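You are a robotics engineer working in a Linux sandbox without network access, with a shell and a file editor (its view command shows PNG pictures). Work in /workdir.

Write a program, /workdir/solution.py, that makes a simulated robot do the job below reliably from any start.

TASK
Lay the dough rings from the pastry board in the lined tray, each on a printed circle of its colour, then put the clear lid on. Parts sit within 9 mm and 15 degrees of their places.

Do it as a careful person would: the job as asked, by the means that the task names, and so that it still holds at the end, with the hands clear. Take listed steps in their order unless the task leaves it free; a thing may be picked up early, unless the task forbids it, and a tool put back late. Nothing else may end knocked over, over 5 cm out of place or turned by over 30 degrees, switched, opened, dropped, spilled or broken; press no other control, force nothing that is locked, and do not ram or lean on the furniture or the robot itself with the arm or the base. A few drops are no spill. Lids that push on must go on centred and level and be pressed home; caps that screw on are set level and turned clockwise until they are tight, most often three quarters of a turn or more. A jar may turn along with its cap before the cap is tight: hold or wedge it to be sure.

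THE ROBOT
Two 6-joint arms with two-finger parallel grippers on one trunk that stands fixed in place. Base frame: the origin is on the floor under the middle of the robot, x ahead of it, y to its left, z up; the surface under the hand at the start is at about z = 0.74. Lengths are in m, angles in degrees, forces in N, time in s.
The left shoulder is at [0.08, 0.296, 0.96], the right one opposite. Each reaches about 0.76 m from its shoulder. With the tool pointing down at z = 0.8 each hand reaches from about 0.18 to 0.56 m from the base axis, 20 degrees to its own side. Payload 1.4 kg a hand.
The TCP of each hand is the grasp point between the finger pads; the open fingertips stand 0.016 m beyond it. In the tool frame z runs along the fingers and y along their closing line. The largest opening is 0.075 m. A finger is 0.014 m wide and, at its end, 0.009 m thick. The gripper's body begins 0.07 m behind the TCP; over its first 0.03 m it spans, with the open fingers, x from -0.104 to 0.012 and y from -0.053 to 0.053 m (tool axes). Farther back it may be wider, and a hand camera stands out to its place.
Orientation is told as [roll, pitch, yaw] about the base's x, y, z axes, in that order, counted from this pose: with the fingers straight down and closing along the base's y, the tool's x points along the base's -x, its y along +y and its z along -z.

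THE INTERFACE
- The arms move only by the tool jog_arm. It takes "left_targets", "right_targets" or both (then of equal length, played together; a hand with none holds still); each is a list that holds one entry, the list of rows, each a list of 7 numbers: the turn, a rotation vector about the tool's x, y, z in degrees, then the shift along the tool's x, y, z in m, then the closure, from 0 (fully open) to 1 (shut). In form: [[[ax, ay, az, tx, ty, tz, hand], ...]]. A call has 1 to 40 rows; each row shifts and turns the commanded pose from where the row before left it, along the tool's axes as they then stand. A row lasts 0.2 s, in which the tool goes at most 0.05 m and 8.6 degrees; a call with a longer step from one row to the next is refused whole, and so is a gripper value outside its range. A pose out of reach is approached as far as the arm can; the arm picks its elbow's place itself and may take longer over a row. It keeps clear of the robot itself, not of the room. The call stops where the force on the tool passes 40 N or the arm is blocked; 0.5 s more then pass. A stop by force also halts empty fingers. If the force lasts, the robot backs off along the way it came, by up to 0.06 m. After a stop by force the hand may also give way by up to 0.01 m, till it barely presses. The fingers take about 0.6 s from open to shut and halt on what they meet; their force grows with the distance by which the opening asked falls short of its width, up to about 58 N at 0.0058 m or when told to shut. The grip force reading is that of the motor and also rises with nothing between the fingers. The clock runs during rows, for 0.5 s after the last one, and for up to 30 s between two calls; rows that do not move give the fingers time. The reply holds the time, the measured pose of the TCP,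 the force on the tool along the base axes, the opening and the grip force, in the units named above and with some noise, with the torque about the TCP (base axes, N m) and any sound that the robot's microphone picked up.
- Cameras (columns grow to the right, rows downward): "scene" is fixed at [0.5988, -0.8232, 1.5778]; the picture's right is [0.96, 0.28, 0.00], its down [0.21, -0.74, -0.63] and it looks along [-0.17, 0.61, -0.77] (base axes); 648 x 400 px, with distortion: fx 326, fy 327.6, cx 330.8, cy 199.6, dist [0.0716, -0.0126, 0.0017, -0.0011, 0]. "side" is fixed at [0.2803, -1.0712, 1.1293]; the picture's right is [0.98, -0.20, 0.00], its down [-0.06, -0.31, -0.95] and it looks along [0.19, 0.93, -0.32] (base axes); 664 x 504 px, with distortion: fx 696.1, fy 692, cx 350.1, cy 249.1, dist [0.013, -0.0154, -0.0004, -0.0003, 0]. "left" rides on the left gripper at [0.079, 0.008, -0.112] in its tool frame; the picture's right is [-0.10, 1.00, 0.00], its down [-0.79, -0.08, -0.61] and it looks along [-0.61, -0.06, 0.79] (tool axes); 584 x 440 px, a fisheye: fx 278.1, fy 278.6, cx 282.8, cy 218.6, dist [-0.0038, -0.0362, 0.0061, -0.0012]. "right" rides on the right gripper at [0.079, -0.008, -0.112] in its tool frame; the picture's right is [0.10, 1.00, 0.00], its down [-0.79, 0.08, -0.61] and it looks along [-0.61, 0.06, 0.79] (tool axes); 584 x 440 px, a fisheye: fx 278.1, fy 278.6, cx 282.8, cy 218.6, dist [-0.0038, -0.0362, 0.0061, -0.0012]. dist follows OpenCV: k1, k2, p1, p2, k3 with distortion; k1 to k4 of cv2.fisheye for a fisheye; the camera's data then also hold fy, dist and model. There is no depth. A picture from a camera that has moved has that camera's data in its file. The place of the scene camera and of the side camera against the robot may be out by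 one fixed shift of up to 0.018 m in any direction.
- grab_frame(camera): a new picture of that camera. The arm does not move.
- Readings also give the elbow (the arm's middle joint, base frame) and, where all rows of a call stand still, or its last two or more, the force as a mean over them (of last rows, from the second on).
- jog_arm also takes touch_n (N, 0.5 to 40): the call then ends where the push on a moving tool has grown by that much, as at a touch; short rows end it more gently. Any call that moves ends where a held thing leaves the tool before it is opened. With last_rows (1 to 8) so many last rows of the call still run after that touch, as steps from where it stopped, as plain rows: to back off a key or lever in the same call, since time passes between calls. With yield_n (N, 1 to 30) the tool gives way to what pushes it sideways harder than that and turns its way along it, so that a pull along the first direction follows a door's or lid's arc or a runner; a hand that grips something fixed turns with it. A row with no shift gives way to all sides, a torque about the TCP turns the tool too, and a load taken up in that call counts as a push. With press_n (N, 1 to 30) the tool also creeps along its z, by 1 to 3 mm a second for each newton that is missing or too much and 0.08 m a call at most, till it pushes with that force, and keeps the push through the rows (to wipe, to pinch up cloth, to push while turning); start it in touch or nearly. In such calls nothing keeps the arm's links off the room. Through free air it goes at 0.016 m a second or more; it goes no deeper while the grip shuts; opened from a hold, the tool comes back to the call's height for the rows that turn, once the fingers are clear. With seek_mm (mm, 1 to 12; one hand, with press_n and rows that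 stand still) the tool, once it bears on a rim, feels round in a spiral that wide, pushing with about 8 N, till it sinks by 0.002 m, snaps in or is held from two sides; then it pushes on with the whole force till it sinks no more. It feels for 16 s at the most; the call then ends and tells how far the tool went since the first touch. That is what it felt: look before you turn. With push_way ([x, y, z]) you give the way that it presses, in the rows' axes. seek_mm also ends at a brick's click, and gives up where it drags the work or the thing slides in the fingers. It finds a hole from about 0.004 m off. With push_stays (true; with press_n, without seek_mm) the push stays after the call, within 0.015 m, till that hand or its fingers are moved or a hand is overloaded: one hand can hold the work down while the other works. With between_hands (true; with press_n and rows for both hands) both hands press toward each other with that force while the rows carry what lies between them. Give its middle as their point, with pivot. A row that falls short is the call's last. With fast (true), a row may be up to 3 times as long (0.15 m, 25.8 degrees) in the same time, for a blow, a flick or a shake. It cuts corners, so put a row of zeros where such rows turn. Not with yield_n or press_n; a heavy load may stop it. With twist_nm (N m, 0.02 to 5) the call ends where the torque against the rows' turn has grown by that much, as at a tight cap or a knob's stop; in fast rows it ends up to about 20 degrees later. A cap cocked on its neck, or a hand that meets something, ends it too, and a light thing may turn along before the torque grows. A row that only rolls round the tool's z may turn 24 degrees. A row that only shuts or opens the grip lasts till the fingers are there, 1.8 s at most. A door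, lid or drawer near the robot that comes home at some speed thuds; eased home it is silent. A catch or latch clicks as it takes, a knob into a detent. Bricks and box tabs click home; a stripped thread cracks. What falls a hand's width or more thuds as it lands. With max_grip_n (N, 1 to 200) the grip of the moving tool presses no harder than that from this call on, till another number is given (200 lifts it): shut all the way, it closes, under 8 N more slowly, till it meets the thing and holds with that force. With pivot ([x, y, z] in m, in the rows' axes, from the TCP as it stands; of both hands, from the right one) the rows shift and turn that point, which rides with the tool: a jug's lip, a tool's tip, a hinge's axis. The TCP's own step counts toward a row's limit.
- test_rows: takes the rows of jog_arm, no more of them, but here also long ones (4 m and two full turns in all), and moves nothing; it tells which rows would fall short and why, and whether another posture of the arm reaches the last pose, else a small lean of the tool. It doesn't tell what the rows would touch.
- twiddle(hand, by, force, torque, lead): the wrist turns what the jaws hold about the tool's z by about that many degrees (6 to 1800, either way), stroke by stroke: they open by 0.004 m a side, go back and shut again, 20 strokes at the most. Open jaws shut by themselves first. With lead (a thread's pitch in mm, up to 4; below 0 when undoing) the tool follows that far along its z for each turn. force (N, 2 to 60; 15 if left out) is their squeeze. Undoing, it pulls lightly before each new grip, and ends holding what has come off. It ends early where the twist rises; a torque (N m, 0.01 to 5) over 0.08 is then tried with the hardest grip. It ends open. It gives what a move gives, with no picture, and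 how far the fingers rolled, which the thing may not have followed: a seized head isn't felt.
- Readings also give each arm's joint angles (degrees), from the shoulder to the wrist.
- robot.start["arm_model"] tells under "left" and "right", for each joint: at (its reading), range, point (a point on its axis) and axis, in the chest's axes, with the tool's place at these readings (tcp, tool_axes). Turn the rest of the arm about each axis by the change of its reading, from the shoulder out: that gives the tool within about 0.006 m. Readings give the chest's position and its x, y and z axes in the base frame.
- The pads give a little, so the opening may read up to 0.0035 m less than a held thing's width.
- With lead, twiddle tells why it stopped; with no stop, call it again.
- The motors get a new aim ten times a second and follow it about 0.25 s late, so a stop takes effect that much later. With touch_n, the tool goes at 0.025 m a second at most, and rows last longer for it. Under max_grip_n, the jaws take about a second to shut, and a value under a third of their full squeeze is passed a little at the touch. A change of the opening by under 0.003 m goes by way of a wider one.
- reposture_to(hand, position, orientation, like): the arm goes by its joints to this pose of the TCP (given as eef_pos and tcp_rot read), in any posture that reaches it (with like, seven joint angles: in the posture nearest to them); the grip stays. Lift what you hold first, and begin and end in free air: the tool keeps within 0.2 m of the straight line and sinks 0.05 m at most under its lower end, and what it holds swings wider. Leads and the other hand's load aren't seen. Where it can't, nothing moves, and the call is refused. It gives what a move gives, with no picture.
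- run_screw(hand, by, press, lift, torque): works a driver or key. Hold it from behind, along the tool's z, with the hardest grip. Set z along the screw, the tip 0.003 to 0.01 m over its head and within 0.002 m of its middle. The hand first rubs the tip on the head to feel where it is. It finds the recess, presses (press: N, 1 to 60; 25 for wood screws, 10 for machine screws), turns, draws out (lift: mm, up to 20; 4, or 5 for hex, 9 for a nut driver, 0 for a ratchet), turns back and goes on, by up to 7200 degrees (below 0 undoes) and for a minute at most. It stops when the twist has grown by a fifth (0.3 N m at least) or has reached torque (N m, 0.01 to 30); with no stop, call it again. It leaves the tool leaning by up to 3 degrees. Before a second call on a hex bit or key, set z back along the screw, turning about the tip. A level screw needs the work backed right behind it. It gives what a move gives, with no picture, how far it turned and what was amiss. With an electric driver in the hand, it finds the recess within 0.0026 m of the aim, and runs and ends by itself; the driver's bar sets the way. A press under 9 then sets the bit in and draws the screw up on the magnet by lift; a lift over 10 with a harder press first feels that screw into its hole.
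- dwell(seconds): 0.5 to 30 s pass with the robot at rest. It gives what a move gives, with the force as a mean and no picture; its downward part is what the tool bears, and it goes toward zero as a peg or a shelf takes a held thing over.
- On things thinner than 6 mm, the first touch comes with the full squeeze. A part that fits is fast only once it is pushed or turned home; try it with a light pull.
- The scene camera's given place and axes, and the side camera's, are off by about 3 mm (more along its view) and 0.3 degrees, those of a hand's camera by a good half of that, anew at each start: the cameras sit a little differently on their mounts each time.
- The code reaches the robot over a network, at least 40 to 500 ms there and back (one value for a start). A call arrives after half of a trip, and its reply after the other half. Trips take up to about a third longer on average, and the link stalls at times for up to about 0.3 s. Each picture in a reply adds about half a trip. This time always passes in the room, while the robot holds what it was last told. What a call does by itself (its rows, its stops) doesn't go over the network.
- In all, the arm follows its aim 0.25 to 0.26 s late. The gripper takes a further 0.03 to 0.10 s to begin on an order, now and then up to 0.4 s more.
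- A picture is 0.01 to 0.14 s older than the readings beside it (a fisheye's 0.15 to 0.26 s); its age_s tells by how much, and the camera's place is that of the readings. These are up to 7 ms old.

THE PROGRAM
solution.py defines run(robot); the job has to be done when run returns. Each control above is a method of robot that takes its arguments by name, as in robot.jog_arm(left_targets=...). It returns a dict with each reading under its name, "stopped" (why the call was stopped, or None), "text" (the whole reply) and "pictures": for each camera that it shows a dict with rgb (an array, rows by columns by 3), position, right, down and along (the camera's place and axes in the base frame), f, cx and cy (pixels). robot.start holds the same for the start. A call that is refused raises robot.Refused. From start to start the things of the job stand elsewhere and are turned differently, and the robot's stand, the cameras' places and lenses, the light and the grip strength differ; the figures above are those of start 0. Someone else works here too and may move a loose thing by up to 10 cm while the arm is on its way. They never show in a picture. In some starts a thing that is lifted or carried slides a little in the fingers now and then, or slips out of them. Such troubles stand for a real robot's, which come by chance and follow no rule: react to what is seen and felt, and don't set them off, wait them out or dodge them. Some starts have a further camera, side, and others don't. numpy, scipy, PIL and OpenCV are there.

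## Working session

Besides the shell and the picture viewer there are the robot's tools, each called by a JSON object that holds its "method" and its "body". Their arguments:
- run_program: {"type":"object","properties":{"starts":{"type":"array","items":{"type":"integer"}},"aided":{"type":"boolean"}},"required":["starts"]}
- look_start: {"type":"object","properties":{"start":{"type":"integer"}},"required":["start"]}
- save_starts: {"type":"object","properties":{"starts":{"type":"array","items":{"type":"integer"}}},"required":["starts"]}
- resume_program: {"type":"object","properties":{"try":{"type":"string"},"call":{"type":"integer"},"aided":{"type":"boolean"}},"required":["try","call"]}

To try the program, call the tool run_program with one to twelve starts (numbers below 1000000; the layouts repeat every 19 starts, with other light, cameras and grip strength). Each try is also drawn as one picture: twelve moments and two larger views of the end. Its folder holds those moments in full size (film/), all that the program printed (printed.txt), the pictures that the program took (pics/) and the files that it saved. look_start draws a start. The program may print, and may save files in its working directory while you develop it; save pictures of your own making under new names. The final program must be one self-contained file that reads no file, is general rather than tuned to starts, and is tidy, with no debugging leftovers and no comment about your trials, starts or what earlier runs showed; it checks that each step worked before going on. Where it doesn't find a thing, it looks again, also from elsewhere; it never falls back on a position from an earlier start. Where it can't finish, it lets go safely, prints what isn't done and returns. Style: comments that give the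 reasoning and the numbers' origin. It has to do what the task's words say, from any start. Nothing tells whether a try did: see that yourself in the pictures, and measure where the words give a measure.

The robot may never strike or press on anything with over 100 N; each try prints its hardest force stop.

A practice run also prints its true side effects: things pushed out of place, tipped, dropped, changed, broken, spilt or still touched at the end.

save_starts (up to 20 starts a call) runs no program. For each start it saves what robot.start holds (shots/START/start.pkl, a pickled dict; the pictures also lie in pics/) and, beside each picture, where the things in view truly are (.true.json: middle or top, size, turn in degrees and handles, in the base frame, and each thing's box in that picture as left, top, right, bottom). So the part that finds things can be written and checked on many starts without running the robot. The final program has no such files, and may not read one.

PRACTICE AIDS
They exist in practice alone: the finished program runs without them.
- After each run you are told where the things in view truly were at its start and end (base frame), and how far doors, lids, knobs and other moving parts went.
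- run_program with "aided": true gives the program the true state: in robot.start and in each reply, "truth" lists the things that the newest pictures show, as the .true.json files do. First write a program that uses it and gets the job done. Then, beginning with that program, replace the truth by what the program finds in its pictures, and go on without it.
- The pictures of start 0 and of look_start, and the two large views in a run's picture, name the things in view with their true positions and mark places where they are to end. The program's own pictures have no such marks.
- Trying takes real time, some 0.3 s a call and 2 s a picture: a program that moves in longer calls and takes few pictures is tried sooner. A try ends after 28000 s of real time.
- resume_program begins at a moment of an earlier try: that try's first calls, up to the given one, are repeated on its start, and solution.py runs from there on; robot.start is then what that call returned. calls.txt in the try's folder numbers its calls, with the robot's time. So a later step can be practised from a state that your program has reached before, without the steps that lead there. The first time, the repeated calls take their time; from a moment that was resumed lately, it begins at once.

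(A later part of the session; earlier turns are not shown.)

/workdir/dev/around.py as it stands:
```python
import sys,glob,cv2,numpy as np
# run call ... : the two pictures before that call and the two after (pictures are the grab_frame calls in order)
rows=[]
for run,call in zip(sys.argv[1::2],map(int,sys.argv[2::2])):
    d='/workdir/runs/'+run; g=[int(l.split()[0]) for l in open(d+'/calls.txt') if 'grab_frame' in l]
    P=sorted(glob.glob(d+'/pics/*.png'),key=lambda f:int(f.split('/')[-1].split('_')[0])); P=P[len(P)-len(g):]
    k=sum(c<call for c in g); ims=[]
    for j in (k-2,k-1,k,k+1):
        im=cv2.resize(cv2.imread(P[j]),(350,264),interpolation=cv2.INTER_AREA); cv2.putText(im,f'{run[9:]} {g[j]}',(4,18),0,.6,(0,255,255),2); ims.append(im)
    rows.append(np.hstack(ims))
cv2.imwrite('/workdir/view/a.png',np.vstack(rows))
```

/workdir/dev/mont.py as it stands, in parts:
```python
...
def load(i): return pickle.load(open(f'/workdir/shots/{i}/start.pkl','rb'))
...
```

View /workdir/view/a.png

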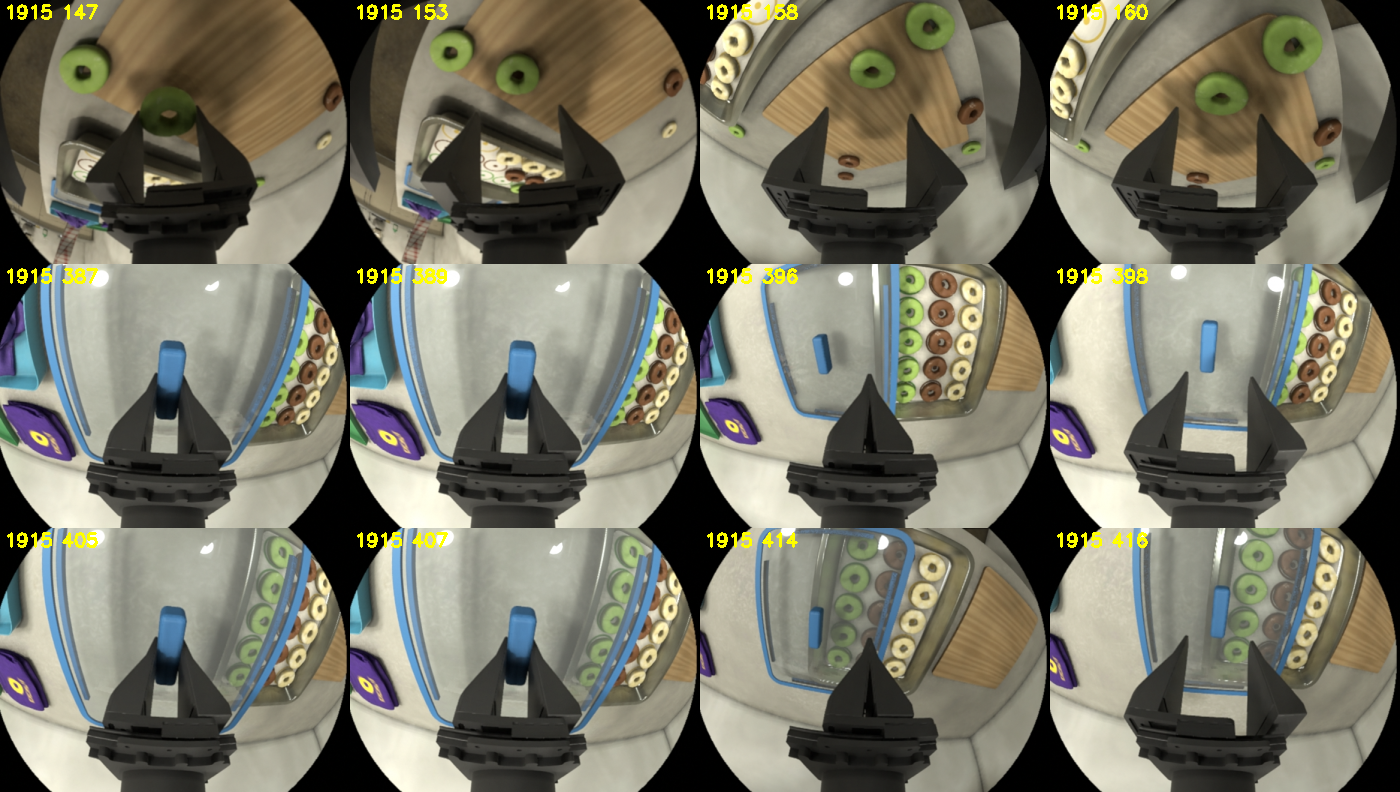

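```bash
cd /workdir/dev; sed -n '1,22p' ../runs/027_start1915/calls.txt; python3 around.py 027_start1915 16; for d in ../runs/026_* ../runs/027_*; do echo "$(basename $d) same:$(cmp -s $d/solution.py ../solution.py && echo yes || echo NO) $(cut -c1-75 $d/printed.txt | sort | uniq -c | tr '\n' '|')"; done
```

```text
1 2.6 s jog_arm
2 3.5 s jog_arm
3 4.3 s reposture_to
4 6.7 s jog_arm
5 6.8 s grab_frame
6 9.8 s jog_arm
7 9.9 s grab_frame
8 13.8 s jog_arm
9 13.9 s grab_frame
10 17.3 s jog_arm
11 17.4 s grab_frame
12 20.8 s jog_arm
13 20.9 s grab_frame
14 27.0 s jog_arm
15 28.0 s jog_arm
16 28.7 s reposture_to
17 32.7 s jog_arm
18 32.8 s grab_frame
19 35.4 s jog_arm
20 35.5 s grab_frame
21 38.6 s jog_arm
22 38.7 s grab_frame
026_start1900 same:yes       1 Setback: a ring is not where it was|      1 The rings lie on their circles and the lid is on.|
026_start1901 same:yes       1 Setback: the right arm stopped: stopped in row 10 (right hand): the held th|      1 Setback: the right arm stopped: stopped in row 11 (right hand): the held th|      1 The rings lie on their circles and the lid is on.|
026_start1902 same:yes       1 The rings lie on their circles and the lid is on.|
026_start1903 same:yes       1 Setback: the right arm stopped: stopped in row 19 (right hand): the held th|      1 The rings lie on their circles and the lid is on.|
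026_start1904 same:yes       1 The rings lie on their circles and the lid is on.|
026_start1905 same:yes       1 The rings lie on their circles and the lid is on.|
026_start1906 same:yes       1 The rings lie on their circles and the lid is on.|
026_start1907 same:yes       1 The rings lie on their circles and the lid is on.|
026_start1908 same:yes       1 Setback: the left arm stopped: stopped in row 5 (left hand): the force on t|      1 The rings lie on their circles and the lid is on.|
026_start1909 same:yes       1 Setback: a ring is not where it was|      1 The rings lie on their circles and the lid is on.|
027_start1910 same:yes       1 The rings lie on their circles and the lid is on.|
027_start1911 same:yes       2 Setback: a ring is not where it was|      1 The rings lie on their circles and the lid is on.|
027_start1912 same:yes       1 Setback: a ring is not where it was|      1 The rings lie on their circles and the lid is on.|
027_start1913 same:yes       1 Setback: a ring is not where it was|      1 The rings lie on their circles and the lid is on.|
027_start1914 same:yes       1 Setback: a ring is not where it was|      1 The rings lie on their circles and the lid is on.|
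027_start1915 same:yes       1 Setback: a ring is not where it was|      1 Setback: the right arm stopped: stopped in row 14 (right hand): the held th|      1 Setback: the right arm stopped: stopped in row 16 (right hand): the held th|      1 Setback: the right arm stopped: stopped in row 9 (right hand): the held thi|      1 The rings lie on their circles and the lid is on.|
027_start1916 same:yes       1 The rings lie on their circles and the lid is on.|
027_start1917 same:yes       1 Setback: a ring is not where it was|      1 The rings lie on their circles and the lid is on.|
027_start1918 same:yes       1 Setback: a ring is not where it was|      1 The rings lie on their circles and the lid is on.|
027_start1930 same:yes       1 Setback: a ring is not where it was|      1 The rings lie on their circles and the lid is on.|
```

View /workdir/view/a.png

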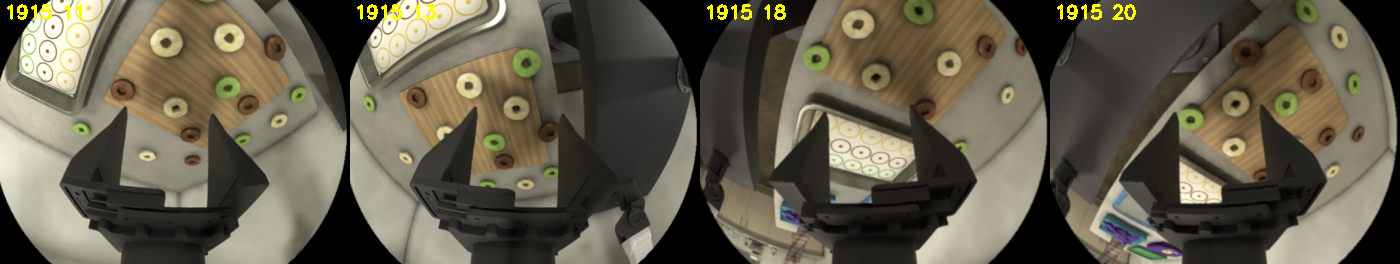

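```bash
cd /workdir; f=$(ls shots/*/pics/*scene.true.json | head -1); echo $f; python3 - <<E
import json,glob,collections
c=collections.Counter()
for f in glob.glob('/workdir/shots/*/pics/*.true.json'):
    d=json.load(open(f))
    d=d if isinstance(d,list) else d.get('things',d)
    for t in d: c[t['name'] if isinstance(t,dict) else t]+=1
print(c.most_common(40))
E
ls runs/027_start1915/pics | tail -4; ls runs/027_start1915/film
```

```text
shots/0/pics/000_scene.true.json
[('plain dough ring', 760), ('cocoa dough ring', 760), ('pandan dough ring', 760), ('lined tray', 152)]
481_right.json
481_right.png
488_right.json
488_right.png
00_0s.png
01_39s.png
02_64s.png
03_99s.png
04_146s.png
05_191s.png
06_266s.png
07_336s.png
08_467s.png
09_649s.png
10_726s.png
11_814s.png
```

View /workdir/runs/027_start1915/film.png

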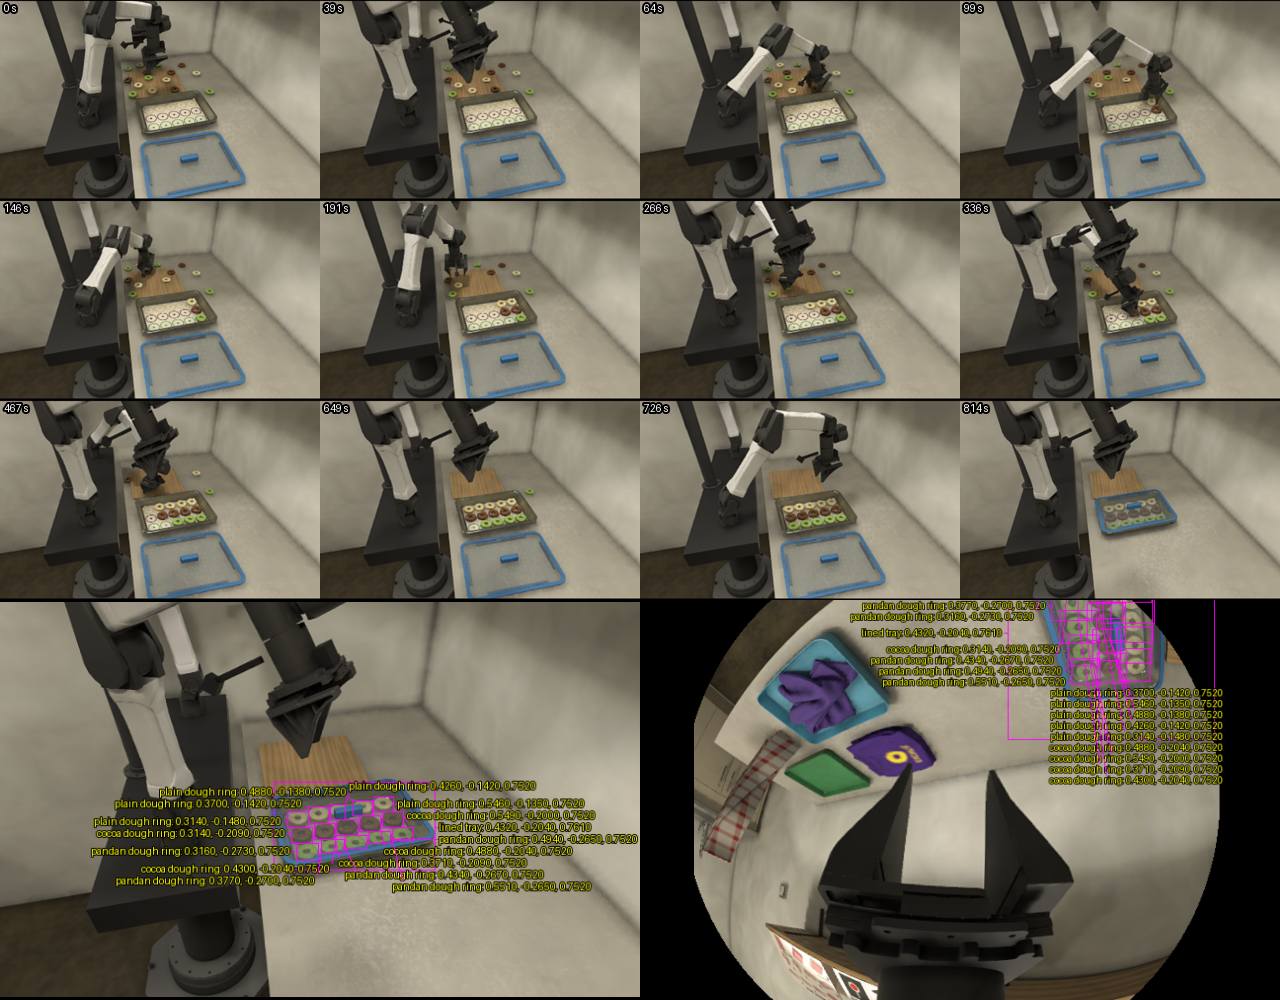

